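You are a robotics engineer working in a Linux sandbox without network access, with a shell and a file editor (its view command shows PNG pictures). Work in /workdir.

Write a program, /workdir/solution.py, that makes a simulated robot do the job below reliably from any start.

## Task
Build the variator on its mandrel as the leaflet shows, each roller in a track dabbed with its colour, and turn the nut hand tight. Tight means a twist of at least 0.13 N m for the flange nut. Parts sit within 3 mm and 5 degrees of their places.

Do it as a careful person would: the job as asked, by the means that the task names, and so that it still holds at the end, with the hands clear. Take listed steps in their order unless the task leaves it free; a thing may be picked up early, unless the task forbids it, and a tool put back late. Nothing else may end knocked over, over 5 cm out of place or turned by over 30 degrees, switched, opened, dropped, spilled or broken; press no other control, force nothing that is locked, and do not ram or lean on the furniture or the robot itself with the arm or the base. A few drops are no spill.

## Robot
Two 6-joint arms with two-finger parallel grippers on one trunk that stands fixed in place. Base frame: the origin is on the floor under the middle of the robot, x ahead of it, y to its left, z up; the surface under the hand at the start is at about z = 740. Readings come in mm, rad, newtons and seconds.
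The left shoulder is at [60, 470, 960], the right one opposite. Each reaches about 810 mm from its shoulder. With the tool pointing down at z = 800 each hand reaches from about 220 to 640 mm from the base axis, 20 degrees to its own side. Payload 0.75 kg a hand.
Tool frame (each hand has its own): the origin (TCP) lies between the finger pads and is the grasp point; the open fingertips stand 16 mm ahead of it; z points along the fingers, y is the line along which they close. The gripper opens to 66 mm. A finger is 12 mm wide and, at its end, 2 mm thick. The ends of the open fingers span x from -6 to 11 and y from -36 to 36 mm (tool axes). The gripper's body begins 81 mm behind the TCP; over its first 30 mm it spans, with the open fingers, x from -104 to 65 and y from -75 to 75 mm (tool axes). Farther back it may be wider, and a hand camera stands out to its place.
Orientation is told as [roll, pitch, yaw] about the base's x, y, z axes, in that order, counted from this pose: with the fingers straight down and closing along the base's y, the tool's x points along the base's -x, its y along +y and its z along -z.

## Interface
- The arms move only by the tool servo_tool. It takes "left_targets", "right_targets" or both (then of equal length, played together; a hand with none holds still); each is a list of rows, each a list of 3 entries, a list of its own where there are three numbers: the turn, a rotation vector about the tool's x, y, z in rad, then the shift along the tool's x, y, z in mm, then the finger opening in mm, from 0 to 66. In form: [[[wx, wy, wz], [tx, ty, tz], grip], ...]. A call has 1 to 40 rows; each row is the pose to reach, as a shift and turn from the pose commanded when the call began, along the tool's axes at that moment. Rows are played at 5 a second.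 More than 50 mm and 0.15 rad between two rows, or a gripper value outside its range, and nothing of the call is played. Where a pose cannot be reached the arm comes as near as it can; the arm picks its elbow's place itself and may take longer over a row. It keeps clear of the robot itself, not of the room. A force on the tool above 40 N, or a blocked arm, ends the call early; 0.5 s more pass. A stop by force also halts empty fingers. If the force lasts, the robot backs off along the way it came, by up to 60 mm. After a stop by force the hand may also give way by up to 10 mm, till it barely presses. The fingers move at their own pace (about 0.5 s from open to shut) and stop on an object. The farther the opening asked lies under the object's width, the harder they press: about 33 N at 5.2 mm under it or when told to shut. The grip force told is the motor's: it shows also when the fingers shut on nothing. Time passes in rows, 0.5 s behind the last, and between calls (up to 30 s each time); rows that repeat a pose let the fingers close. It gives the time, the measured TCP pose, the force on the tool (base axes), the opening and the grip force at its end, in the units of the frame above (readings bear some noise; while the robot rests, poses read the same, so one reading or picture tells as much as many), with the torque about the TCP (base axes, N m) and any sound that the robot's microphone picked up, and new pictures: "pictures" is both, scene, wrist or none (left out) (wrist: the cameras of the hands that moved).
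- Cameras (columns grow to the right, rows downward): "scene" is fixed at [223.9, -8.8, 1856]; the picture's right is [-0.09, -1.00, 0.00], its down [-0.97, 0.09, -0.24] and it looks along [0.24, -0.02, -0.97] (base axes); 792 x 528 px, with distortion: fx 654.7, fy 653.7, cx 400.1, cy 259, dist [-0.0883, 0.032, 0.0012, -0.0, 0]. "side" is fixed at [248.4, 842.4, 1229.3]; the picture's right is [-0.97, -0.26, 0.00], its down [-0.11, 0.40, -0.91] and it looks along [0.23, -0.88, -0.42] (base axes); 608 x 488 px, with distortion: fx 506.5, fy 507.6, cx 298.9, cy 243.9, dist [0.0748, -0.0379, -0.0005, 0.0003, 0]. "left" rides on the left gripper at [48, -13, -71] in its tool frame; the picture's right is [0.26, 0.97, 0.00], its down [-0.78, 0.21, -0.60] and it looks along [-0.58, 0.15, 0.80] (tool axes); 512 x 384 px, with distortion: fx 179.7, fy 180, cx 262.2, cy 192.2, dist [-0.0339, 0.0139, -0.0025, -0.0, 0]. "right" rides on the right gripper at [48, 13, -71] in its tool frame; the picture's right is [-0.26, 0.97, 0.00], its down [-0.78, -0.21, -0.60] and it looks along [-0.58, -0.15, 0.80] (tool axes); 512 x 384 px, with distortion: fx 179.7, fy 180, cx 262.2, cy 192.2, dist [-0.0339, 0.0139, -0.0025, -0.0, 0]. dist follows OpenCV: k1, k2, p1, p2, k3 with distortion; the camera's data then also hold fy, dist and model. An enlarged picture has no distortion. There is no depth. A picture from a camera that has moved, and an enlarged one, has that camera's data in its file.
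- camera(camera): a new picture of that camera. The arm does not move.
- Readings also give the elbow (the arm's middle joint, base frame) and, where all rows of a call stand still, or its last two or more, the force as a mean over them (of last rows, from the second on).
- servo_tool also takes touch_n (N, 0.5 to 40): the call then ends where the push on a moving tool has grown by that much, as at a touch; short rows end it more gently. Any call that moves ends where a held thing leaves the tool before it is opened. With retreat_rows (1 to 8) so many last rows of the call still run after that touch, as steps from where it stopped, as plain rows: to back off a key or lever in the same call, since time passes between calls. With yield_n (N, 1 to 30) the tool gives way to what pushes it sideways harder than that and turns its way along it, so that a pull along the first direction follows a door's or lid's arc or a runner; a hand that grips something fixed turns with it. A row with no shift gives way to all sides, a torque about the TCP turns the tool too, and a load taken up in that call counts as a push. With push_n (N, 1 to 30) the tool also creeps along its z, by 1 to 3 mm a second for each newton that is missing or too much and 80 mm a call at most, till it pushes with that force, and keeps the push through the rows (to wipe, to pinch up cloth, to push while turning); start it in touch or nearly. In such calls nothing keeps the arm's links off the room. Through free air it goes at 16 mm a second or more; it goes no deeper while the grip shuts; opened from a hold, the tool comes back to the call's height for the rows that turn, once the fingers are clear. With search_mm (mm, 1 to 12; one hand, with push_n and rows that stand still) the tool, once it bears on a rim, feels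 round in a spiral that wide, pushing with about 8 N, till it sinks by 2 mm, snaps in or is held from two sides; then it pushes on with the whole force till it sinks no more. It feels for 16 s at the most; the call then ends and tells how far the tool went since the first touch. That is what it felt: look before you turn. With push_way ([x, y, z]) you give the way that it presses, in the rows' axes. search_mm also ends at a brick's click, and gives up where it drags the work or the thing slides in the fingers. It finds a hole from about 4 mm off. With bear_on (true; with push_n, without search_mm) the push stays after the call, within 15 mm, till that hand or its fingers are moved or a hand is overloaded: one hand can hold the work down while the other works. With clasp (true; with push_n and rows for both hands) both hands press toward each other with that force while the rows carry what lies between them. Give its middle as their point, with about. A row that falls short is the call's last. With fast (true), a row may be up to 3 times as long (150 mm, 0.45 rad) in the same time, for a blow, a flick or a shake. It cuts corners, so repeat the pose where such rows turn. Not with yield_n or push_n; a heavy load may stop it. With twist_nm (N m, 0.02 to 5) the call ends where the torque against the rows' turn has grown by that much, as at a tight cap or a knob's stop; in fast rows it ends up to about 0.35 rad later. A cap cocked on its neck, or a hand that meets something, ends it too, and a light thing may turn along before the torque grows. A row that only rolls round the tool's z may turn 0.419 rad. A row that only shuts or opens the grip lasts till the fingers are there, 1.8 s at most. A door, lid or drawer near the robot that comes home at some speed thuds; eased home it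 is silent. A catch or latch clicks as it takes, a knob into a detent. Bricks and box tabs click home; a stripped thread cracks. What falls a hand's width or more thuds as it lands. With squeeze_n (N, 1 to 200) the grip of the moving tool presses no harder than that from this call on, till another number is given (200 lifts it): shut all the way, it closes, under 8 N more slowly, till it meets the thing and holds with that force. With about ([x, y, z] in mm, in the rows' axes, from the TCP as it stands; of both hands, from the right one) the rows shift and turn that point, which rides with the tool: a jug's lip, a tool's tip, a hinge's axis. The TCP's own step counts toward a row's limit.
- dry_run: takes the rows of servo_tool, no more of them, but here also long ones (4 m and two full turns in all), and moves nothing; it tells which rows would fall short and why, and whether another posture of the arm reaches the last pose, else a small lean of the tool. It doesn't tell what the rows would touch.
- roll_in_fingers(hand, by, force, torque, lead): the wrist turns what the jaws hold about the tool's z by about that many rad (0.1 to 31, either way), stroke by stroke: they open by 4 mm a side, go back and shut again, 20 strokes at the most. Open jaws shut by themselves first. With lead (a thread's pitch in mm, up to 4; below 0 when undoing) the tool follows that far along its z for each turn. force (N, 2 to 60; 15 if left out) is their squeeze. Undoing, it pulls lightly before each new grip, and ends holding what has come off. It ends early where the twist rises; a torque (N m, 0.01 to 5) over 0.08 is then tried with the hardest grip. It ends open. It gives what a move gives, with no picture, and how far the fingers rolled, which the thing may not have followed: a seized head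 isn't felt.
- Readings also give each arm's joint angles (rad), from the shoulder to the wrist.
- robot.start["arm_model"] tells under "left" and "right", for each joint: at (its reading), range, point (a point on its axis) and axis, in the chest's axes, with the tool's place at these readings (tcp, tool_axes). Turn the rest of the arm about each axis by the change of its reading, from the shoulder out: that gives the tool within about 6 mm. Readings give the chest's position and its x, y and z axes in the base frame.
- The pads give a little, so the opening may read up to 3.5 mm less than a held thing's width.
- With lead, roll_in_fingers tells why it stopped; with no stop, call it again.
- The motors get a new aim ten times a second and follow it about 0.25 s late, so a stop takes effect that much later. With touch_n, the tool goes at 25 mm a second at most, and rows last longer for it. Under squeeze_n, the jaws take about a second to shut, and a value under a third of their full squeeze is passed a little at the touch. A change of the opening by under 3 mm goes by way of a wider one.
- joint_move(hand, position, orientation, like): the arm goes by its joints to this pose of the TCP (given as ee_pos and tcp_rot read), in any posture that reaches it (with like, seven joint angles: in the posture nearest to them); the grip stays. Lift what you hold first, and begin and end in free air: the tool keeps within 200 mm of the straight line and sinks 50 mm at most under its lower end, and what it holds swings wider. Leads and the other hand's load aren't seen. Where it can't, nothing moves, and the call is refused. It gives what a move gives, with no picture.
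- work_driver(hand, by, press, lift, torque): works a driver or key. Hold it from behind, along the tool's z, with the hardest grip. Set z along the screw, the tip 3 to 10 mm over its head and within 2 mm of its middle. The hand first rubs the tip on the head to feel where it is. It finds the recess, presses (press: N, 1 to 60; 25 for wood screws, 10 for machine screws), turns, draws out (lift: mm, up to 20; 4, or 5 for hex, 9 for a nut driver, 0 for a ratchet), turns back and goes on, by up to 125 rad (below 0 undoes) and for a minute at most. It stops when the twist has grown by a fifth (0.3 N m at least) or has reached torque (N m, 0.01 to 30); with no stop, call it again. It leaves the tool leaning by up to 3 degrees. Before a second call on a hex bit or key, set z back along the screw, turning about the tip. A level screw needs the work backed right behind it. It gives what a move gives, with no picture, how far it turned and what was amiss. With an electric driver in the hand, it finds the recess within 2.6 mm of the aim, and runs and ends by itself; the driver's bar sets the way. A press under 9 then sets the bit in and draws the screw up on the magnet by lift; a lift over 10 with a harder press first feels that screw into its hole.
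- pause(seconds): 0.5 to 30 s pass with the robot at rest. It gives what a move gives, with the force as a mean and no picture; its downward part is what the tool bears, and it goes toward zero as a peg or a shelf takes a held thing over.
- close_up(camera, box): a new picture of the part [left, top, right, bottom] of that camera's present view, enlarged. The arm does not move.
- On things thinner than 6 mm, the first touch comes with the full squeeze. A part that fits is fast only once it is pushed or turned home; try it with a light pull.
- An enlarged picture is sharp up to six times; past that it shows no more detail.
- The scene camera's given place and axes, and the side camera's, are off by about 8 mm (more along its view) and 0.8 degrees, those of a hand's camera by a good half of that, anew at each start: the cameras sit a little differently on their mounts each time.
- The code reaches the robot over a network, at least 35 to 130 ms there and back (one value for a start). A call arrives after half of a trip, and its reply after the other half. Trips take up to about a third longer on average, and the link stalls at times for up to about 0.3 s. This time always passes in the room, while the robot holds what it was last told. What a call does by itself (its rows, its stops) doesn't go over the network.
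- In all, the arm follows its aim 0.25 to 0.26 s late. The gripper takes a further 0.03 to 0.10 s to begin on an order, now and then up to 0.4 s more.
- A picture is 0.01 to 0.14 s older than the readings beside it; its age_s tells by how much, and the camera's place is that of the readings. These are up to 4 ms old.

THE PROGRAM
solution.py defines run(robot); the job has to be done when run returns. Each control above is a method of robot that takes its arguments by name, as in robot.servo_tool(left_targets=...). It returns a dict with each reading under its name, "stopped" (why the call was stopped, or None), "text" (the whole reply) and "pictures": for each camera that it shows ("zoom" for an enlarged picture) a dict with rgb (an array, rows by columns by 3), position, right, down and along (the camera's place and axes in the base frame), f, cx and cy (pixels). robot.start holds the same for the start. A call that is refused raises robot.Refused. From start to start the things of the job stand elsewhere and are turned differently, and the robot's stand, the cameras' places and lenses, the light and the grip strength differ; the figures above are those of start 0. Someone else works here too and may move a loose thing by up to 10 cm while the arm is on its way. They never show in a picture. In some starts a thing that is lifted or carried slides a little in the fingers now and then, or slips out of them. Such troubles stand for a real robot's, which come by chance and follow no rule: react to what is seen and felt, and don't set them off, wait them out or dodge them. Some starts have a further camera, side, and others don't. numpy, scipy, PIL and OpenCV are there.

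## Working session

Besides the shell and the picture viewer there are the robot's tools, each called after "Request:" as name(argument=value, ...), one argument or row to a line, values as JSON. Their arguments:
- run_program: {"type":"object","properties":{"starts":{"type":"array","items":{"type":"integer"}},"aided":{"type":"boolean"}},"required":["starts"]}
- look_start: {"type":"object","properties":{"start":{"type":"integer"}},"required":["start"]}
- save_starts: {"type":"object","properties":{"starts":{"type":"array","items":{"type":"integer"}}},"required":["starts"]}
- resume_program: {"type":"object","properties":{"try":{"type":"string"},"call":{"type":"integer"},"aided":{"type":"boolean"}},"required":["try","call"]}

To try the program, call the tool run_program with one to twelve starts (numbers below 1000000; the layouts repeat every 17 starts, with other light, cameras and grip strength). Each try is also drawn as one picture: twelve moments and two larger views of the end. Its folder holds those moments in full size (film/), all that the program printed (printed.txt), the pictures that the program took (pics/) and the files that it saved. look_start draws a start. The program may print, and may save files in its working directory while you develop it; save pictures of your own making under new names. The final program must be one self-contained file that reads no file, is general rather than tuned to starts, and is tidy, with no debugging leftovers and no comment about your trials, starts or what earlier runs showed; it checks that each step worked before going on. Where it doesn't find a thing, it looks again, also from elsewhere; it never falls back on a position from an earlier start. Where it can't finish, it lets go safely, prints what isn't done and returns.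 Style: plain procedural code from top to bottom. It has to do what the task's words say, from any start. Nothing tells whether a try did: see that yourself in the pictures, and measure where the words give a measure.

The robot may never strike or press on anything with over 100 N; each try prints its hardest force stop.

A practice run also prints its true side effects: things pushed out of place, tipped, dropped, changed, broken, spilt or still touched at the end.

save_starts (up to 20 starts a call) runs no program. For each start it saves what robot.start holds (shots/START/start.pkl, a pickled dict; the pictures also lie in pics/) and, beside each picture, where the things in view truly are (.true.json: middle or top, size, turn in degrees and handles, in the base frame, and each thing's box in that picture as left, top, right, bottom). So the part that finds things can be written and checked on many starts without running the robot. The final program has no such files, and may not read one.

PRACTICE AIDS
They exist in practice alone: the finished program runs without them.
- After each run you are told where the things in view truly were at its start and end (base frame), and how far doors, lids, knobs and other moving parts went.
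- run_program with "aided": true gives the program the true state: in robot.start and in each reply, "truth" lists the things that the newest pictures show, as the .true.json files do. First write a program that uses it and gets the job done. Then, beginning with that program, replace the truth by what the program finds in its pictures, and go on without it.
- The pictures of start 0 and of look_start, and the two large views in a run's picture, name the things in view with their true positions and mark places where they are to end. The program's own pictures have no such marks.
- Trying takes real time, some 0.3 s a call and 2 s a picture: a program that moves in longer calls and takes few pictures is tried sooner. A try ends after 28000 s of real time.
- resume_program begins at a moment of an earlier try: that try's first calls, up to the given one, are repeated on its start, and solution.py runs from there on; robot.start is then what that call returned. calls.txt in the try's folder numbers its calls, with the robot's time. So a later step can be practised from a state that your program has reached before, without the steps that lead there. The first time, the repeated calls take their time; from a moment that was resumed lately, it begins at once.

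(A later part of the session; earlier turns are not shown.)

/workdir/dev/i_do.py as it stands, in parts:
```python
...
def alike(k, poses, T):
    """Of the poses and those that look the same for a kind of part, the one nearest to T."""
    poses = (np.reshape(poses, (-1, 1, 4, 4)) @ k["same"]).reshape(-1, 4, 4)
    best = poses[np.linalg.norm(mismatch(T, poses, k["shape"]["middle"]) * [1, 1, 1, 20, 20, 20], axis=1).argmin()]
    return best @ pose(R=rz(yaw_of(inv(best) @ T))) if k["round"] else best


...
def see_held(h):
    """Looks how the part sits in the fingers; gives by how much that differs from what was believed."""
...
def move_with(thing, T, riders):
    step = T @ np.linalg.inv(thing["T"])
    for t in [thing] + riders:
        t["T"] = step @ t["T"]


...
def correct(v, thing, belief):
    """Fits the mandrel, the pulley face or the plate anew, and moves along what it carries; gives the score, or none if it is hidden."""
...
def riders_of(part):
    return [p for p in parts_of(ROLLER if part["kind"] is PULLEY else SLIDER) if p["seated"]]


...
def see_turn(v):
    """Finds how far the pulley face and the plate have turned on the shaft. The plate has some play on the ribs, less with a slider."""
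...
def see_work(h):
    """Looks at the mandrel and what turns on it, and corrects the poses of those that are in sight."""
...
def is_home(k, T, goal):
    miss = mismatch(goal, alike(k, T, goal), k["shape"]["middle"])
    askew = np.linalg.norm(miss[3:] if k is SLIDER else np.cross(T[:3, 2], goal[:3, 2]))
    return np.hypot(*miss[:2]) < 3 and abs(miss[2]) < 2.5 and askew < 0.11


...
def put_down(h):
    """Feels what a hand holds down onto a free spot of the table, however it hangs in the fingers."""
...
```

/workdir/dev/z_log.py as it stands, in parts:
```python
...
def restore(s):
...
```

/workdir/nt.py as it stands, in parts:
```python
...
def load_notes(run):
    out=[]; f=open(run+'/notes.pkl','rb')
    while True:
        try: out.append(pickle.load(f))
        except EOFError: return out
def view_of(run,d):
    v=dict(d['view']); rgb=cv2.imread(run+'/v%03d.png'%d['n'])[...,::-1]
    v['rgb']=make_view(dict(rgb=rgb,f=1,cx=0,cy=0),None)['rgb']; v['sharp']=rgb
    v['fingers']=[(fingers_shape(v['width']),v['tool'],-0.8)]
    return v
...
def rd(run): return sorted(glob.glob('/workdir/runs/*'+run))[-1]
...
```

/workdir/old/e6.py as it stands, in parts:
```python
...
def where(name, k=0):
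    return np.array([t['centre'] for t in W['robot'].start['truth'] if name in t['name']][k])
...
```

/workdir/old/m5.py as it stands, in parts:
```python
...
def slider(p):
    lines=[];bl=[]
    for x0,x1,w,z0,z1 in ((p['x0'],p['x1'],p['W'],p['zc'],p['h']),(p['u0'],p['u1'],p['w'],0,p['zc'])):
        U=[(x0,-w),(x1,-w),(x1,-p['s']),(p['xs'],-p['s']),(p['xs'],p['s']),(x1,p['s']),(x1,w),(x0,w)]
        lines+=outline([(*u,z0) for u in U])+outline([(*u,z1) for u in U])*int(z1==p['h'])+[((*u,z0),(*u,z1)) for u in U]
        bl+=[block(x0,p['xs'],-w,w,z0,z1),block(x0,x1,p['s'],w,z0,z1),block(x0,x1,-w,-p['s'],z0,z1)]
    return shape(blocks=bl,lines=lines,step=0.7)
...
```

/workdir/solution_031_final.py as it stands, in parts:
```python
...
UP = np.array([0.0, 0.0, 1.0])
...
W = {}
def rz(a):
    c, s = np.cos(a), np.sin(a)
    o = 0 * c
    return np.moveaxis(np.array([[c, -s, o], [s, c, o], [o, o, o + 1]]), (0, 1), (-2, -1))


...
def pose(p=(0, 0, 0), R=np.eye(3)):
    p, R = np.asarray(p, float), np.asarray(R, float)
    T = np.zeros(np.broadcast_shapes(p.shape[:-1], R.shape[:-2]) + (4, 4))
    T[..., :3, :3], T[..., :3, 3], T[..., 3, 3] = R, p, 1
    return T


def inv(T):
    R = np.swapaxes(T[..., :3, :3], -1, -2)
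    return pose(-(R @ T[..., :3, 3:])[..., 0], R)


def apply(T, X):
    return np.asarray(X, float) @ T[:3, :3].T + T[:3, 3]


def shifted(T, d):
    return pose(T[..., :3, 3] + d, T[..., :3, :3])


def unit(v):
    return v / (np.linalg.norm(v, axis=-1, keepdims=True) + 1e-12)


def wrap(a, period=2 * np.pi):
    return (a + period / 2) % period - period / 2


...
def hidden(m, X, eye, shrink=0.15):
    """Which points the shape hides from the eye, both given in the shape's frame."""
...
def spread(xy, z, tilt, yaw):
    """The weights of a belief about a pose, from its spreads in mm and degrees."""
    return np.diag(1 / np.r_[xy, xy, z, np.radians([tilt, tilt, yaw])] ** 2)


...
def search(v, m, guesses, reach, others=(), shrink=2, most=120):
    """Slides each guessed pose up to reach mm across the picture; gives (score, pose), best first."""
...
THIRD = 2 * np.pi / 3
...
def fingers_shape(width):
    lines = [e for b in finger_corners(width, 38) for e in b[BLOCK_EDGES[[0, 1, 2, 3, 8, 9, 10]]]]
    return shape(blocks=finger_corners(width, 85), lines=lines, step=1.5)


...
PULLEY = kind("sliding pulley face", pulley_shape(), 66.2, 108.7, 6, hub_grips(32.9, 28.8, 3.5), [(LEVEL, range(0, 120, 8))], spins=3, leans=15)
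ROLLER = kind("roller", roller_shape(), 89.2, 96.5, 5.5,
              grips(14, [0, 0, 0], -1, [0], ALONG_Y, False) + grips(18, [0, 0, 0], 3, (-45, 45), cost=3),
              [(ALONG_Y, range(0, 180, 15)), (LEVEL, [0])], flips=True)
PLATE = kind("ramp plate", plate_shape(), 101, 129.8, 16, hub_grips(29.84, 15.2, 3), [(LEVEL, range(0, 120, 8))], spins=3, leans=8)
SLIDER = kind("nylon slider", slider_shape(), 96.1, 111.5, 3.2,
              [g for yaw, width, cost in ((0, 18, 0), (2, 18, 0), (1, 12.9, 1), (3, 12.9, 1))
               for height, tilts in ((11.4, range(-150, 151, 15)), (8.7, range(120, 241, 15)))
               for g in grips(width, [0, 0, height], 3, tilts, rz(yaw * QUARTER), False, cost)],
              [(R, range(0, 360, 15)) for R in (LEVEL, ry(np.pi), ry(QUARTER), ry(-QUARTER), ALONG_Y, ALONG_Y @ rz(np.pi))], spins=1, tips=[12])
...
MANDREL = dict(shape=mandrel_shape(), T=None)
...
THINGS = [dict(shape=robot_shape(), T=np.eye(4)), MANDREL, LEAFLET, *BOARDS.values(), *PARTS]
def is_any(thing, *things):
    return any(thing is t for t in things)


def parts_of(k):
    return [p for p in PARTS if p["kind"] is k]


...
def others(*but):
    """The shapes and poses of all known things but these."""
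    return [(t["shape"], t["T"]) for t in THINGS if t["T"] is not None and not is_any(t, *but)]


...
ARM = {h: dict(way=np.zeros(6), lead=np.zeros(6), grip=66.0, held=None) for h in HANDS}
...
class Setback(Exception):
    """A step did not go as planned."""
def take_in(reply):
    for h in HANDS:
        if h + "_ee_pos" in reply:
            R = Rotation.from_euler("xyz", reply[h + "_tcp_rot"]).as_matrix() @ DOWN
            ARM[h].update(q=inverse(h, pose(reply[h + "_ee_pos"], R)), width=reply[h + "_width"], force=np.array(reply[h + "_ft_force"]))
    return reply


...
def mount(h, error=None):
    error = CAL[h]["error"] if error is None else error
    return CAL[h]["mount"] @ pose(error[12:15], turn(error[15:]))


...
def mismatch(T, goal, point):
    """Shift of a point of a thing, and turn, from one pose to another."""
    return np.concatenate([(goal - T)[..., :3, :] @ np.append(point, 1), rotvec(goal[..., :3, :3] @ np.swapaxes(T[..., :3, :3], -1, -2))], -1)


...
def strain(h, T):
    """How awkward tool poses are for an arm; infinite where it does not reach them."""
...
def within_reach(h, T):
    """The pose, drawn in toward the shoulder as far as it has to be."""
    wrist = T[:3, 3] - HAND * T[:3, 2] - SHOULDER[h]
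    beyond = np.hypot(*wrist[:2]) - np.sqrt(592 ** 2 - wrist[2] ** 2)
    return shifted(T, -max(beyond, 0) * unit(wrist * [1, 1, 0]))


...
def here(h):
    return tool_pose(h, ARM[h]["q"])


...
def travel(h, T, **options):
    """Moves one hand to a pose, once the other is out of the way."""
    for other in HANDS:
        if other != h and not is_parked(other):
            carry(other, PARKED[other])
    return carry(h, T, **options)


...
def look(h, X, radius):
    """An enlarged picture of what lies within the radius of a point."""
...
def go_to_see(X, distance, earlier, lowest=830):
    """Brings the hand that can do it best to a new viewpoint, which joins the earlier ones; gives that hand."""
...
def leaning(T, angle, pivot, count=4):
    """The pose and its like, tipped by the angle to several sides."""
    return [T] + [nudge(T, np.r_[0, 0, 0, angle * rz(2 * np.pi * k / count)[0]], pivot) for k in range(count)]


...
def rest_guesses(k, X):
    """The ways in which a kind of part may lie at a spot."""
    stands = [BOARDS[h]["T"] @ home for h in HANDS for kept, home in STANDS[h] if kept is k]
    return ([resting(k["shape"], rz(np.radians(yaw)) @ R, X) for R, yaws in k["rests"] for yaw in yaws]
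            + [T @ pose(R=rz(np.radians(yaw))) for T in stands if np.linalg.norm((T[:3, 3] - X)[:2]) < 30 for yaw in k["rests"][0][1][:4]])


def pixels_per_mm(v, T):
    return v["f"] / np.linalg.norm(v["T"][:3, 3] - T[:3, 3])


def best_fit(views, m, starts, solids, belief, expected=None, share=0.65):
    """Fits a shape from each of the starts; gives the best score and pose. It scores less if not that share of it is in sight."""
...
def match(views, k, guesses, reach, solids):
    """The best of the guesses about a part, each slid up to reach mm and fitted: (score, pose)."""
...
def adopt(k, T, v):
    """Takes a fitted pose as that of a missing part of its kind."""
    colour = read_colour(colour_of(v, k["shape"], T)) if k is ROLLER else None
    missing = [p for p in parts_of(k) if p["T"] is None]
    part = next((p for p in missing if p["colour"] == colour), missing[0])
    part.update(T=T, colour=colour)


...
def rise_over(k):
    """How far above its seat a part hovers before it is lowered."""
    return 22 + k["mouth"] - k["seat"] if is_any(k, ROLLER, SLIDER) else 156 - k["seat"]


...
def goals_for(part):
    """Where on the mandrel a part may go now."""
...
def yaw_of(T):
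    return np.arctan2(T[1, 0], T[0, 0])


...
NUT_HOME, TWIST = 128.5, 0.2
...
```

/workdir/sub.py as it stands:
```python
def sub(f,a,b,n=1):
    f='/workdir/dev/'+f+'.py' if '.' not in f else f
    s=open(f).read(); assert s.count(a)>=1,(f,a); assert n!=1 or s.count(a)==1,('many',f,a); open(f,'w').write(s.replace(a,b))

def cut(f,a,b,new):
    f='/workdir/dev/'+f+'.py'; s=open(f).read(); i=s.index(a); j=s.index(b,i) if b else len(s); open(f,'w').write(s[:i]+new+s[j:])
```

View /workdir/pics/m.png

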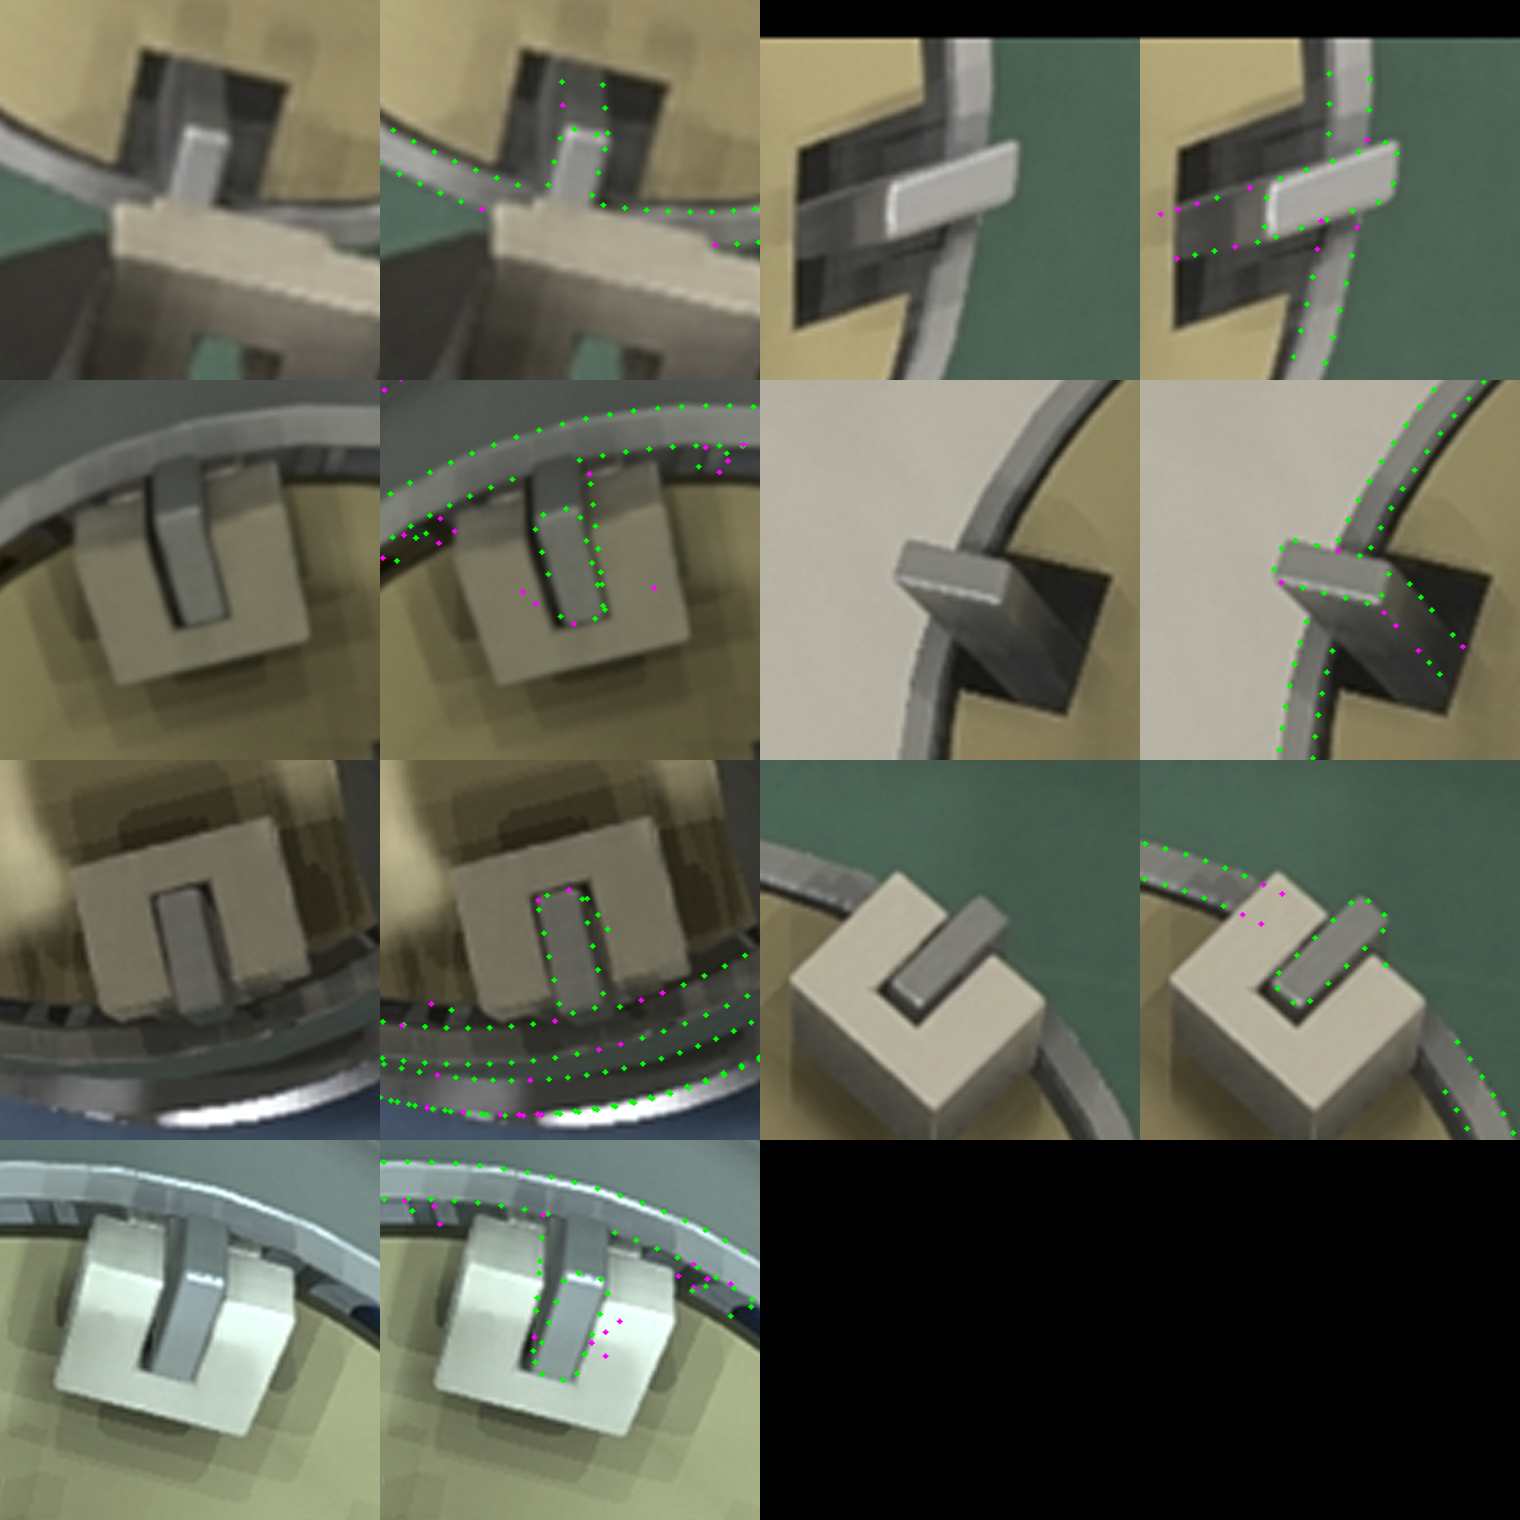

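```bash
cd /workdir; python3 - <<'EOF'
from sub import sub,cut
sub('i_do','''    if wheels:
        see_turn(v)
    for part in wheels:
        scores += correct(v, part, spread(0.6, 0.2, 0.3, 1))
''','''    if wheels:
        for wheel in wheels:
            correct(v, wheel, spread(0.6, 0.2, 0.3, 0.05))
        see_turn(v)
        for wheel in wheels:
            scores += correct(v, wheel, spread(0.4, 0.2, 0.2, 0.7))
''')
cut('i_do','def see_seated(h, part, felt):','# ---------------------------------------------------------------- handling the parts','''def in_notch(T):
    """The place of a slider in the notch of the plate that is nearest to T."""
    plate = parts_of(PLATE)[0]["T"]
    return alike(SLIDER, [plate @ pose(R=rz(n * THIRD)) @ pose([44, 0, SLIDER["seat"] - PLATE["seat"]]) for n in range(3)], T)


def see_work_with(h, part, goal):
    """Looks at the work, supposing that a roller or slider lies at its goal; gives how far the pulley seems to have shifted."""
    face = parts_of(PULLEY)[0]
    before = face["T"][:3, 3]
    part.update(T=in_notch(goal) if part["kind"] is SLIDER else goal, seated=True)
    try:
        see_work(h)
    finally:
        part.update(T=None, seated=False)
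    return face["T"][:3, 3] - before


def see_seated(h, part, felt):
    """Looks whether a part has reached its seat.

    One look will do if the hand has felt it go down. Else it takes two sides, as it always does to tell the height of a slider."""
    k, m = part["kind"], part["shape"]
    goal, earlier, views, trusted = part["goal"], [here(h)], [], felt and k is not SLIDER
    for n in range(3):
        if n or not felt:
            h = go_to_see(apply(goal, m["middle"]), 130 + m["radius"], earlier)
        if is_any(k, ROLLER, SLIDER):
            shift = see_work_with(h, part, goal)
            goal, views = alike(k, goals_for(part), goal), [dict(v, T=shifted(v["T"], shift)) for v in views]
        X, solids = apply(goal, m["middle"]), others(part)
        views.insert(0, look(h, X, m["radius"] + (12 + 12 * n if felt else 35)))
        if not (n or trusted):
            continue
        shrink = int(np.clip(pixels_per_mm(views[0], goal) * 0.6, 1, 6))
        starts = [goal @ pose(R=rz(a)) for a in (0, -0.06, 0.06)]
        starts += [T for _, T in search(views[0], m, starts[:1], 2.5, solids, shrink)]
        score, T = best_fit(views[:1] if trusted else views, m, starts, solids, spread(1, 1, 0.7, 5), share=0.25)
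        say("  firm", score, mismatch(goal, T, m["middle"]) * [1, 1, 1, 57, 57, 57], [unit(X - v["T"][:3, 3]) for v in views])  #D
        if n and not (trusted and score > 0.45 and is_home(k, T, goal)):
            guesses = [L for z in np.arange(0, k["mouth"] - k["seat"] + 5, 4) for L in leaning(shifted(goal, z * UP), 0.3, X + z * UP)]
            starts = [goal] + [G for _, G in search(views[0], m, guesses, 10, solids, shrink)[:6]]
            starts += [shifted(T, z * (views[0]["T"][:3, 3] - X) / (views[0]["T"][2, 3] - X[2])) for z in (0, 4, 8)]
            other, G = best_fit(views, m, starts, solids, spread(3, 3, 8, 15), share=0.25)
            score, T = (other, G) if other > score + 0.03 else (score, T)
            part["T"] = T if score > 0.55 else None
        note("seated " + k["name"], views[0], [(m, T)], score)  #D
        say("  off", mismatch(goal, T, m["middle"]) * [1, 1, 1, 57, 57, 57])  #D
        if score > (0.45 if trusted else 0.5) and is_home(k, T, goal):
            return part.update(T=in_notch(T) if k is SLIDER else T, seated=True)


''')
sub('i_do','''        plate = parts_of(PLATE)[0]["T"]
        over = shifted(over, -0.8 * outward)
        goal = alike(k, [plate @ pose(R=rz(n * THIRD)) @ pose([44.5, 0, k["seat"] - PLATE["seat"]]) for n in range(3)], goal)
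''','''        over, goal = shifted(over, -0.8 * outward), shifted(in_notch(goal), 0.5 * outward)
''')
sub('i_do','''def fit_on(part, leg):''','''def lookout(h, part, goal):
    """Where to hover with a part over its goal; for a slider so that neither it nor the fingers hide its rib."""
    over = shifted(goal @ inv(part["in_hand"]), rise_over(part["kind"]) * UP)
    if part["kind"] is not SLIDER:
        return within_reach(h, over)
    marks = apply(goal, [(x, y, 7.4) for x in (-5, 0, 5) for y in (-6.7, 6.7)] + [(x, y, 15.4) for x in (-1, 4, 9) for y in (-2, 2)])
    fingers, eye, in_part, rated = fingers_shape(ARM[h]["width"]), mount(h)[:3, 3], inv(part["in_hand"]), []
    for aside in [(x, y, 0) for x in (0, 8, 16, 24) for y in (0, -10, 10, -20, 20)]:
        T = within_reach(h, shifted(over, goal[:3, :3] @ aside))
        X = apply(inv(T), marks)
        covered = hidden(fingers, X, eye, -1) | hidden(part["shape"], apply(in_part, X), apply(in_part, eye), -1)
        rated.append((covered.mean() + 0.015 * np.linalg.norm(aside) + (strain(h, T) == np.inf), T))
    return min(rated, key=lambda r: r[0])[1]


def review():
    """Takes a good look at the work from above."""
    see_work(go_to_see(apply(MANDREL["T"], [0, 0, 85]), 190, [], 900))


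def fit_on(part, leg):''')
sub('i_do','''        travel(h, within_reach(h, shifted(leg["to"] @ inv(part["in_hand"]), rise_over(k) * UP)))
        slid = see_held(h)''','''        travel(h, lookout(h, part, part["goal"]))
        slid = see_held(h)''')
sub('i_do','''((0, 0), (0, 0), (0, 0.7), (0, -0.7), (-1, 0), (1, 0), (0, 1.4), (0, -1.4))''','''((0, 0), (0, 0), (0, 0.7), (0, -0.7), (-1, 0), (1, 0), (0, 1.4), (0, -1.4))''')
sub('i_do','''    put_down(h)
    raise Setback("the " + k["name"] + " does not go down")''','''    put_down(h)
    review()
    raise Setback("the " + k["name"] + " does not go down")''')
sub('i_do','''        if score < 0.55:
            pad = apply''','''        if score < 0.55 or (k is SLIDER and reach < 12):
            pad = apply''')
sub('j_job','''            if leg["cost"] == np.inf:
                return put_down(h)
''','''            if leg["cost"] == np.inf:
                put_down(h)
                return review()
''')
sub('h_find','''        score, T = match([second, v], k, [T] + rest_guesses(k, X), 8, others())
        note("examine2 " + k["name"], second, [(k["shape"], T)], score)  #D
    if score > 0.55:
        adopt(k, T, v)''','''        both, T = match([second, v], k, [T] + rest_guesses(k, X), 8, others())
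        score, G = match([second], k, [T] + rest_guesses(k, X), 8, others())
        note("examine2 " + k["name"], second, [(k["shape"], T)], [both, score])  #D
        score, T = (both, T) if both > 0.55 else (score * (both > 0.35), G)
    if score > 0.52:
        adopt(k, T, v)''')
sub('g_move','''        cost += 5 * np.exp(-(np.linalg.norm(poses[:, :3, :3] - T[:3, :3], axis=(1, 2)) / 0.9) ** 2)
''','''        cost += 5 * np.exp(-(np.linalg.norm(poses[:, :3, :3] - T[:3, :3], axis=(1, 2)) / 0.9) ** 2)
        cost += 8 * np.exp(-(np.linalg.norm(sight - unit(X - apply(T, eye)), axis=1) / 0.33) ** 2) * (distance < 160)
''')
sub('d_arm','''def take_in(reply):
''','''def take_in(reply):
    W["time"] = reply.get("time_s", W.get("time", 0.0))
''')
sub('j_job','''        if W["robot"].t > 2000:  #D
            break  #D
''','')
sub('j_job','''        if W["robot"].t > 2000:  #D
            raise Setback("out of time")  #D
''','''        if W["time"] > PATIENCE and k:
            break
''')
sub('j_job','''    raise Setback("too many steps")''','''    raise Setback("the job takes too long")''')
sub('j_job','''# ---------------------------------------------------------------- the job

''','''# ---------------------------------------------------------------- the job

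PATIENCE = 3600
PATIENCE = 2400  #D


''')
sub('j_job','if withstood >= 3 and height < NUT_HOME + 1.5:','if withstood >= 3 and height < NUT_HOME + 2:')
sub('j_job','if height < NUT_HOME + 1.5 and not','if height < NUT_HOME + 2 and not')
EOF
cat > t6.py <<'EOF'
"""t6.py RUN[,RUN] [all]: see_work anew on the logged views with the plate on, carrying the new estimate along"""
from nt import *
def note(*a,**k): pass
def say(*a): pass
g=see_work.__globals__; g['note']=note; g['say']=say
for r in sys.argv[1].split(','):
    run=rd(r); cks=sorted(glob.glob(run+'/ck*.pkl')); done=set(); mine=None
    spins=[(int(l.split()[0]),float(l.split()[4])) for l in open(run+'/trace.txt') if l.split()[2]=='spin']
    N=load_notes(run); lastcall=0
    for d in N:
        if not d['tag'].startswith('work ') or d['n'] in done: continue
        done.add(d['n'])
        restore(pickle.load(open([c for c in cks if int(c[-8:-4])<d['call']][-1],'rb')))
        for t,T in zip(THINGS,d['things']): t['T']=T
        face,plate=parts_of(PULLEY)[0],parts_of(PLATE)[0]
        if not plate['seated']: continue
        old=[np.degrees(yaw_of(p['T'])) for p in (face,plate)]
        if mine is not None:
            jump=wrap(old[0]-oldafter,120) if any(0<d['call']-c<25 for c,a in spins) and abs(wrap(old[0]-oldafter,120))>3 else 0
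            for p,y,o in zip((face,plate),mine,old): move_with(p,p['T']@pose(R=rz(np.radians(wrap(y+jump-o,120)))),riders_of(p))
        oa=[np.degrees(yaw_of(e['items'][0][1])) for e in N if e['n']==d['n'] and e['tag'].startswith('work sl') and e['score']>0.45]; oldafter=oa[0] if oa else old[0]
        nxt=[e for e in N if e['n']==d['n']+1 and e['tag'].startswith('seated nylon')]
        if nxt:
            p=next(p for p in parts_of(SLIDER) if not p['seated'] and (p['T'] is None or p is THINGS[nxt[0]['items'][0][0]] ) ) if any(not p['seated'] and p['T'] is None for p in parts_of(SLIDER)) else None
            if p: p.update(T=nxt[0]['items'][0][1],seated=True)
        for p in riders_of(plate): p['T']=in_notch(p['T'])
        v=view_of(run,d); g['look']=lambda *a: v
        y0=[np.degrees(yaw_of(p['T'])) for p in (face,plate)]
        t=time.process_time()
        try: see_work('left'); msg=''
        except Setback as e: msg=str(e)
        t=time.process_time()-t
        mine=y=[np.degrees(yaw_of(p['T'])) for p in (face,plate)]
        A=np.arange(-60,60,1.5)
        def top(e):
            k=e.argmax(); k2=np.where(np.abs(wrap(A-A[k],120))>2,e,-1e9).argmax()
            return '%5.1f:%5.1f %5.1f:%5.1f'%(A[k],e[k],A[k2],e[k2])
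        ns=sum(p['seated'] for p in parts_of(SLIDER))
        print(r[-3:],d['call'],d['n'],'s%d%s'%(ns,'*' if nxt else ' '),'face %5.1f (%5.1f)'%(y[0]%120,wrap(y[0]-y0[0],120)),'rel %4.1f'%(wrap(y[1]-y[0],120)),'|',top(W['scan'][0]),'|',top(W['scan'][1]),msg)
EOF
(python3 t6.py start105,start114,start102 > /tmp/a.txt &  python3 t6.py start111,start117,start112 > /tmp/b.txt; wait); cat /tmp/a.txt /tmp/b.txt | cut -c1-130
```

```text
105 472 132 s0  face  35.0 ( -0.1) rel  0.3 |   0.0: 22.8   4.5:  1.6 |   0.0: 47.5  12.0: -4.2 
105 486 133 s1* face  34.9 ( -0.1) rel  0.2 |   0.0: 23.1   6.0: -0.1 |   0.0: 86.3  -3.0:  9.7 
105 498 138 s1  face  35.2 (  0.3) rel  0.3 |   0.0: 11.7   4.5:-10.7 |   0.0: 22.9   3.0:  7.7 
105 512 139 s2* face  35.0 ( -0.1) rel -0.8 |   0.0: 13.6  -4.5: -8.7 |  -1.5: 29.9   7.5:  9.2 
105 526 144 s2  face  34.6 ( -0.4) rel -0.5 |   0.0:  2.5   6.0:  1.5 |   0.0: 13.4 -12.0:  4.4 
105 529 146 s2  face  34.6 (  0.0) rel -0.7 |   0.0:  4.4   4.5:  3.1 |   0.0: 10.7   4.5:  1.1 
105 551 148 s2  face  34.5 ( -0.2) rel -0.0 |   0.0:  6.1   4.5:  3.1 |   0.0:  7.2   6.0:  0.7 
105 566 150 s2  face  34.3 ( -0.1) rel -1.1 |  -4.5:  1.8   0.0:  1.5 |  -1.5: 12.2  16.5: -0.5 
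105 582 152 s2  face  30.1 ( -4.2) rel -1.3 |  -9.0:  2.0  -4.5: -0.1 |  -4.5:  5.1   0.0:  1.1 
105 603 154 s2  face  28.2 ( -1.8) rel  0.2 |  -6.0:  4.3  -9.0:  1.4 |   0.0: 17.8  16.5: -0.7 
105 606 156 s2  face  26.1 ( -2.1) rel  2.3 |  -1.5:  1.4  -9.0:  1.1 |   0.0:  9.1   3.0:  8.6 
105 618 158 s2  face  27.8 (  1.7) rel  0.7 |   1.5:  0.1  -3.0:  0.1 |   0.0:  7.6  -3.0:  2.0 
105 640 160 s2  face  27.5 ( -0.3) rel  1.0 |  -4.5:  4.2   0.0:  1.6 |   0.0: 15.3   3.0:  4.6 
105 643 162 s2  face  27.6 (  0.0) rel  0.7 |   6.0: -0.5   0.0: -0.6 |   0.0:  5.9   7.5:  0.7 
105 656 164 s2  face  27.6 (  0.0) rel  0.1 |   4.5:  0.5  -3.0: -0.5 |   0.0:  4.7   3.0: -0.9 
105 659 166 s2  face  29.2 (  1.7) rel -1.5 |  -4.5:  2.1  -9.0:  1.4 |   0.0: 10.9 -15.0: -0.6 
105 683 168 s2  face  25.3 ( -4.0) rel -0.4 |   4.5:  1.4   0.0:  1.2 |  -3.0:  6.5   0.0:  0.2 
105 706 170 s2  face  20.8 ( -4.5) rel  1.1 |  -4.5: -0.1   0.0: -0.4 |  -3.0:  0.0   7.5: -0.1 
105 726 172 s2  face  19.3 ( -1.5) rel -0.4 |   3.0:  1.2   7.5:  1.1 |  -3.0: 13.3   1.5:  0.3 
105 747 174 s2  face  16.9 ( -2.5) rel  1.2 |  -3.0:  6.6   3.0:  6.2 |  -1.5: 30.6   1.5:  6.5 
105 772 180 s2  face  19.6 (  2.7) rel -1.7 |  -1.5:  4.7   3.0:  3.4 |   0.0:101.3   4.5: -0.9 
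105 787 181 s3* face  13.8 ( -5.8) rel -0.2 |  -6.0:  4.7 -10.5:  1.4 |  -4.5:115.9 -12.0:  3.2 
105 791 183 s3* face  14.9 (  1.1) rel -1.6 |   1.5:  3.6  -4.5: -1.4 |  -1.5: 78.8  -4.5:  5.7 
105 794 185 s3* face  15.0 (  0.1) rel -1.7 |   0.0: 17.4  -4.5:  0.7 |   0.0:122.0   7.5: 16.1 
105 804 188 s2  face  15.4 (  0.4) rel -0.7 |   0.0: -0.1  -4.5: -1.6 |   0.0: 15.0  -7.5: -8.3 
105 807 190 s3* face  10.3 ( -5.1) rel  2.5 |  -4.5:  4.6   0.0:  2.8 |  -1.5: 58.7  -9.0: -1.6 
105 820 195 s3  face  13.5 (  3.2) rel  0.8 |   3.0:  1.3   0.0: -0.2 |   1.5: 52.1  -6.0:-11.5 
105 843 200 s3  face  14.0 (  0.5) rel  0.3 |  -3.0: -2.2   0.0: -3.7 |   0.0: 52.2   7.5:  2.7 
105 900 211 s3  face  12.6 ( -1.3) rel  1.5 |  -1.5:  8.2   1.5: -5.4 |   0.0: 80.8  -3.0: 23.3 
105 910 213 s3  face  13.8 (  1.1) rel -1.1 |   1.5:  5.8  -3.0: -3.5 |  -1.5: 73.1   7.5: -1.0 
114 384 124 s0  face  91.1 (  0.0) rel -0.6 |   0.0: 15.4  -4.5:-10.0 |   0.0: 23.5  -3.0:  4.1 
114 392 125 s1* face  90.6 ( -0.5) rel  0.8 |   0.0:  6.2  -6.0: -6.2 |   0.0: 36.2  -7.5: 10.6 
114 420 133 s1  face  90.5 ( -0.0) rel  1.0 |   0.0: 22.5   4.5: -3.7 |   0.0: 29.4 -16.5: -4.2 
114 434 134 s2* face  90.5 ( -0.1) rel  0.6 |   0.0: 17.8   4.5: -0.3 |   0.0: 24.3   7.5: -5.4 
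114 465 143 s2  face  90.8 (  0.3) rel  0.6 |   0.0:  3.1  -4.5:  2.6 |   0.0: 21.3   4.5:  6.6 
114 477 144 s3* face  91.2 (  0.4) rel  1.6 |   0.0: 13.0  15.0:  0.9 |   1.5: 67.8  -1.5: 23.6 
114 490 149 s3  face  91.2 ( -0.0) rel  1.6 |   0.0:  6.8   4.5: -3.1 |   0.0: 38.9  -3.0: 12.2 
114 534 157 s3  face  91.6 (  0.4) rel  0.7 |   1.5:  6.4  -4.5:-12.5 |   0.0: 56.0  -3.0:  8.4 
114 557 162 s3  face  91.3 ( -0.3) rel  0.9 |   0.0: 29.5   4.5:  2.1 |   0.0:154.6   7.5: 42.0 
114 570 164 s3  face  91.2 ( -0.1) rel  1.1 |   0.0: 19.6   4.5: -4.2 |   0.0: 96.3  -3.0: 13.8 
102 635 184 s0  face  17.5 (  0.2) rel -0.1 |   0.0: 12.6   6.0: -7.0 |   0.0: 15.9  -4.5:  2.0 
102 649 185 s1* face  17.2 ( -0.3) rel  0.6 |   0.0: 15.0  15.0: -1.7 |   0.0: 45.6  13.5: 13.4 
102 666 190 s1  face  17.0 ( -0.1) rel  1.4 |   0.0: 22.0   4.5:  2.2 |   0.0: 26.9   7.5:  2.0 
102 678 192 s1  face  17.4 (  0.3) rel  0.1 |   0.0: 21.9   4.5: -0.7 |   0.0: 44.5  -3.0: -3.9 
102 693 193 s2* face  17.5 (  0.1) rel -0.5 |   0.0: 35.4   4.5:  4.9 |   0.0:110.4   6.0: 15.7 
102 697 195 s2  face  17.6 (  0.1) rel -0.7 |   0.0: 20.0  -4.5: -8.9 |   0.0: 63.1  -3.0: 12.7 
102 708 196 s2  face 111.2 ( -1.5) rel  1.2 |  -1.5: 16.5   4.5:-10.2 |   0.0: 45.6  15.0: 11.8 
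102 737 203 s2  face 111.2 ( -0.0) rel  2.0 |   0.0: 26.8  -4.5:  9.1 |   0.0:106.7  -3.0: 14.5 
102 758 204 s3* face 110.9 ( -0.2) rel  0.8 |   0.0: 33.4  -4.5:  4.5 |  -1.5:123.5  -4.5: 22.0 
102 771 209 s3  face 111.0 (  0.0) rel -0.8 |   0.0: 16.6  -4.5: -0.4 |  -1.5: 51.3   6.0:  2.9 
102 806 214 s3  face 111.0 ( -0.0) rel -0.8 |   0.0: 16.8  -4.5: -2.5 |   0.0: 66.5   7.5:  2.1 
102 829 219 s3  face 111.1 (  0.1) rel  0.6 |   0.0: 21.3  -4.5:  0.7 |   1.5: 83.0   7.5: 22.5 
102 842 221 s3  face 110.8 ( -0.3) rel -0.6 |   0.0:  5.4   6.0: -1.9 |  -1.5: 31.1   6.0:  1.2 
111 732 202 s0  face  63.9 (  0.4) rel  1.8 |   0.0: 18.4   4.5: -3.9 |   0.0: 28.9   3.0: -0.7 
111 750 203 s1* face  64.4 (  0.5) rel  0.4 |   0.0:  9.2  15.0: -4.2 |  -1.5: 52.9   7.5: 17.5 
111 779 211 s1  face  65.5 (  1.0) rel -0.7 |   0.0:  2.4   6.0: -0.4 |   0.0:  6.2  12.0:  0.6 
111 782 213 s1  face  65.4 ( -0.1) rel -0.7 |   0.0:  7.2   7.5:  1.4 |   0.0: 36.2  12.0:  6.1 
111 801 215 s1  face  64.6 ( -0.8) rel -0.2 |   0.0:  5.0   4.5:  2.2 |   0.0: 28.3   7.5:  8.9 
111 826 217 s1  face  57.1 ( -7.5) rel  1.9 |  -7.5: 17.5  -3.0:  2.0 |  -6.0: 57.2 -13.5:  9.3 
111 845 219 s1  face  51.3 ( -5.8) rel  1.7 |  -4.5:  6.9   0.0:  2.5 |  -6.0: 63.0 -13.5: 12.7 
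111 857 221 s1  face  50.2 ( -1.1) rel  1.5 |  -1.5: 15.2  -6.0:  2.5 |  -1.5: 60.7  -9.0: 14.4 
111 860 223 s1  face  50.2 ( -0.0) rel  1.4 |   0.0:  6.8  -4.5:  2.2 |   0.0: 58.2   7.5:  4.4 
111 875 225 s1  face  49.8 ( -0.4) rel  1.8 |   0.0: 19.1  -4.5:  5.0 |   0.0: 49.3  -3.0: 17.4 
111 896 227 s1  face  49.7 ( -0.1) rel  1.8 |   0.0: 20.0  -4.5:  4.7 |   0.0: 75.4  -7.5: 15.5 
111 927 232 s1  face  49.2 ( -0.6) rel  2.3 |   0.0:  9.4   4.5:  0.7 |   0.0: 19.3  -3.0: -2.2 
111 949 234 s1  face  48.9 ( -0.3) rel  2.6 |   0.0: 18.5   4.5:  4.4 |   0.0: 19.7  -3.0: -1.0 
111 952 236 s1  face  48.8 ( -0.0) rel  2.7 |   0.0: 20.8   4.5:  4.9 |   0.0: 18.0  -3.0: -3.1 
111 955 238 s1  face  48.8 ( -0.0) rel  2.9 |   0.0: 17.9   4.5:  5.2 |   0.0: 19.6   3.0: -2.1 
111 958 240 s1  face  48.9 (  0.1) rel  2.7 |   0.0: 19.9   4.5:  9.5 |   0.0: 23.9 -19.5: -4.1 
111 981 242 s1  face  49.1 (  0.2) rel  2.7 |   0.0: 25.1   4.5:  5.1 |   0.0: 16.8  -6.0: -2.5 
111 989 244 s1  face  49.3 (  0.3) rel  2.6 |   0.0: 24.9   4.5:  7.7 |   0.0: 23.9  -6.0: -1.3 
111 1003 246 s1  face  53.4 (  4.0) rel  1.9 |   4.5: 15.9   9.0: -0.5 |   3.0: 14.6 -13.5: -3.9 
111 1023 248 s1  face  53.5 (  0.2) rel  2.2 |   0.0: 18.5   4.5: -2.1 |   0.0: 16.7 -16.5: -5.1 
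111 1046 250 s1  face  53.8 (  0.2) rel  2.2 |   0.0: 21.1   4.5:  1.6 |   0.0: 19.6  -6.0: -3.8 
111 1049 252 s1  face  54.0 (  0.2) rel  2.1 |   0.0: 28.2   4.5:  2.4 |   0.0: 19.5  -6.0:  0.8 
111 1072 254 s1  face  54.1 (  0.1) rel  1.3 |   0.0: 35.4   4.5:  8.5 |   0.0:  6.9  -6.0: -0.6 
111 1092 259 s1  face  55.1 (  1.0) rel -0.0 |   1.5: 17.0  -3.0:  4.0 |   0.0: 62.4  -7.5:  9.0 
111 1105 261 s1  face  62.9 (  7.8) rel -0.6 |   7.5: 16.9   3.0: -4.0 |   7.5: 35.9  16.5:  5.3 
111 1130 263 s1  face  70.6 (  7.7) rel  0.4 |   7.5: 17.1  13.5:  3.3 |   9.0: 47.5  12.0:  8.1 
111 1133 265 s1  face  71.1 (  0.5) rel -0.0 |   0.0: 19.3  -4.5:  8.2 |   1.5: 43.6  -6.0:  5.7 
111 1136 267 s1  face  70.8 ( -0.3) rel  0.3 |   0.0: 20.4  -4.5:  2.8 |   0.0: 45.3  -6.0: 12.0 
117 559 166 s0  face  81.3 (  0.1) rel  0.4 |   0.0:  8.0   4.5: -0.5 |   0.0: 31.5  10.5:  0.1 
117 574 167 s1* face  81.4 (  0.1) rel  1.4 |   0.0:  5.5   3.0: -0.5 |   1.5: 21.4   9.0: -6.1 
117 577 169 s1  face  81.9 (  0.5) rel  1.4 |   0.0: 25.3   4.5: -2.1 |   0.0: 47.0  -7.5:-13.1 
117 588 170 s1  face 116.3 ( -0.0) rel  2.3 |   0.0: 12.5   6.0: -4.8 |   1.5: 47.5   4.5: -6.8 
117 600 174 s1  face 116.4 (  0.1) rel  1.9 |   0.0: 12.1  -4.5:  0.3 |   0.0: 17.5  -6.0: -1.5 
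117 609 175 s2* face 115.2 ( -1.2) rel  0.2 |  -1.5:  9.7 -15.0: -1.1 |  -3.0: 51.3  -7.5: 10.3 
117 652 183 s2  face 115.5 (  0.3) rel  0.0 |   0.0: 14.5   4.5:  5.6 |   0.0: 27.2   6.0:  2.5 
117 664 184 s3* face 118.0 (  2.5) rel  0.5 |   3.0:  9.1   9.0: -1.6 |   3.0: 97.1  10.5: 21.0 
117 677 189 s3  face 118.3 (  0.3) rel  0.3 |   0.0:  2.0  -4.5: -3.9 |   0.0: 55.1  -3.0:-10.8 
117 700 194 s3  face 118.4 (  0.1) rel  0.2 |   0.0:  2.8  -6.0: -1.9 |   0.0: 53.2  -3.0: -3.6 
117 729 199 s3  face 117.9 ( -0.5) rel  0.5 |   0.0: 13.2  -4.5: -3.8 |   0.0: 57.7   7.5:  0.0 
117 740 201 s3  face 118.0 (  0.0) rel  0.5 |   0.0: 18.7   4.5:  2.0 |   0.0:106.7  -3.0:  4.5 
112 537 148 s0  face  32.5 (  0.3) rel -0.5 |   0.0: 17.1   7.5: -8.2 |   0.0: 21.5 -12.0:  4.2 
112 561 149 s1* face  32.2 ( -0.3) rel -1.5 |   0.0:  9.8  -6.0: -0.7 |  -1.5: 58.4 -15.0:  9.7 
112 577 154 s1  face  32.3 (  0.1) rel -1.2 |  -6.0:  0.2   0.0: -0.0 |   0.0: 20.0  -3.0: -1.2 
112 589 155 s2* face  32.0 ( -0.3) rel -2.0 |   0.0: 13.7   7.5:  4.5 |  -1.5: 37.1  15.0:  7.3 
112 593 157 s2* face  32.1 (  0.2) rel -2.1 |   0.0: 15.6  -4.5: -6.7 |   0.0: 36.4   3.0: 10.6 
112 634 165 s2  face  32.1 ( -0.0) rel -1.9 |   0.0: 11.0   4.5:  2.4 |   0.0: 21.5  -7.5:-17.3 
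112 642 166 s3* face  28.8 ( -3.3) rel -0.0 |  -3.0:  0.4 -12.0: -6.5 |  -1.5: 16.1  -4.5:-13.4 
112 661 171 s3  face  30.7 (  1.9) rel -0.4 |   1.5: -3.4  15.0: -5.5 |   1.5:  2.9  -1.5:-10.4 
112 687 176 s3  face  30.3 ( -0.4) rel -0.1 |   0.0:  3.5  12.0: -6.2 |   0.0: 14.1   6.0:-17.8 
112 701 178 s3  face  30.2 ( -0.2) rel  0.1 |   0.0:  2.9   4.5: -6.5 |   0.0: 21.6  -3.0:-18.6 
112 704 180 s3  face  30.1 ( -0.1) rel  0.2 |   0.0:  3.3   4.5:  0.7 |   0.0: 23.0   3.0: -3.1 
112 997 332 s3  face  27.7 ( -2.3) rel  1.0 |  -1.5: -4.3  -4.5: -5.7 |  -1.5:-11.4   6.0:-19.5 
112 1013 334 s3  face  29.4 (  1.7) rel  0.5 |   1.5:  0.2  12.0:-10.2 |   1.5: 31.9  -1.5: -3.8 
```

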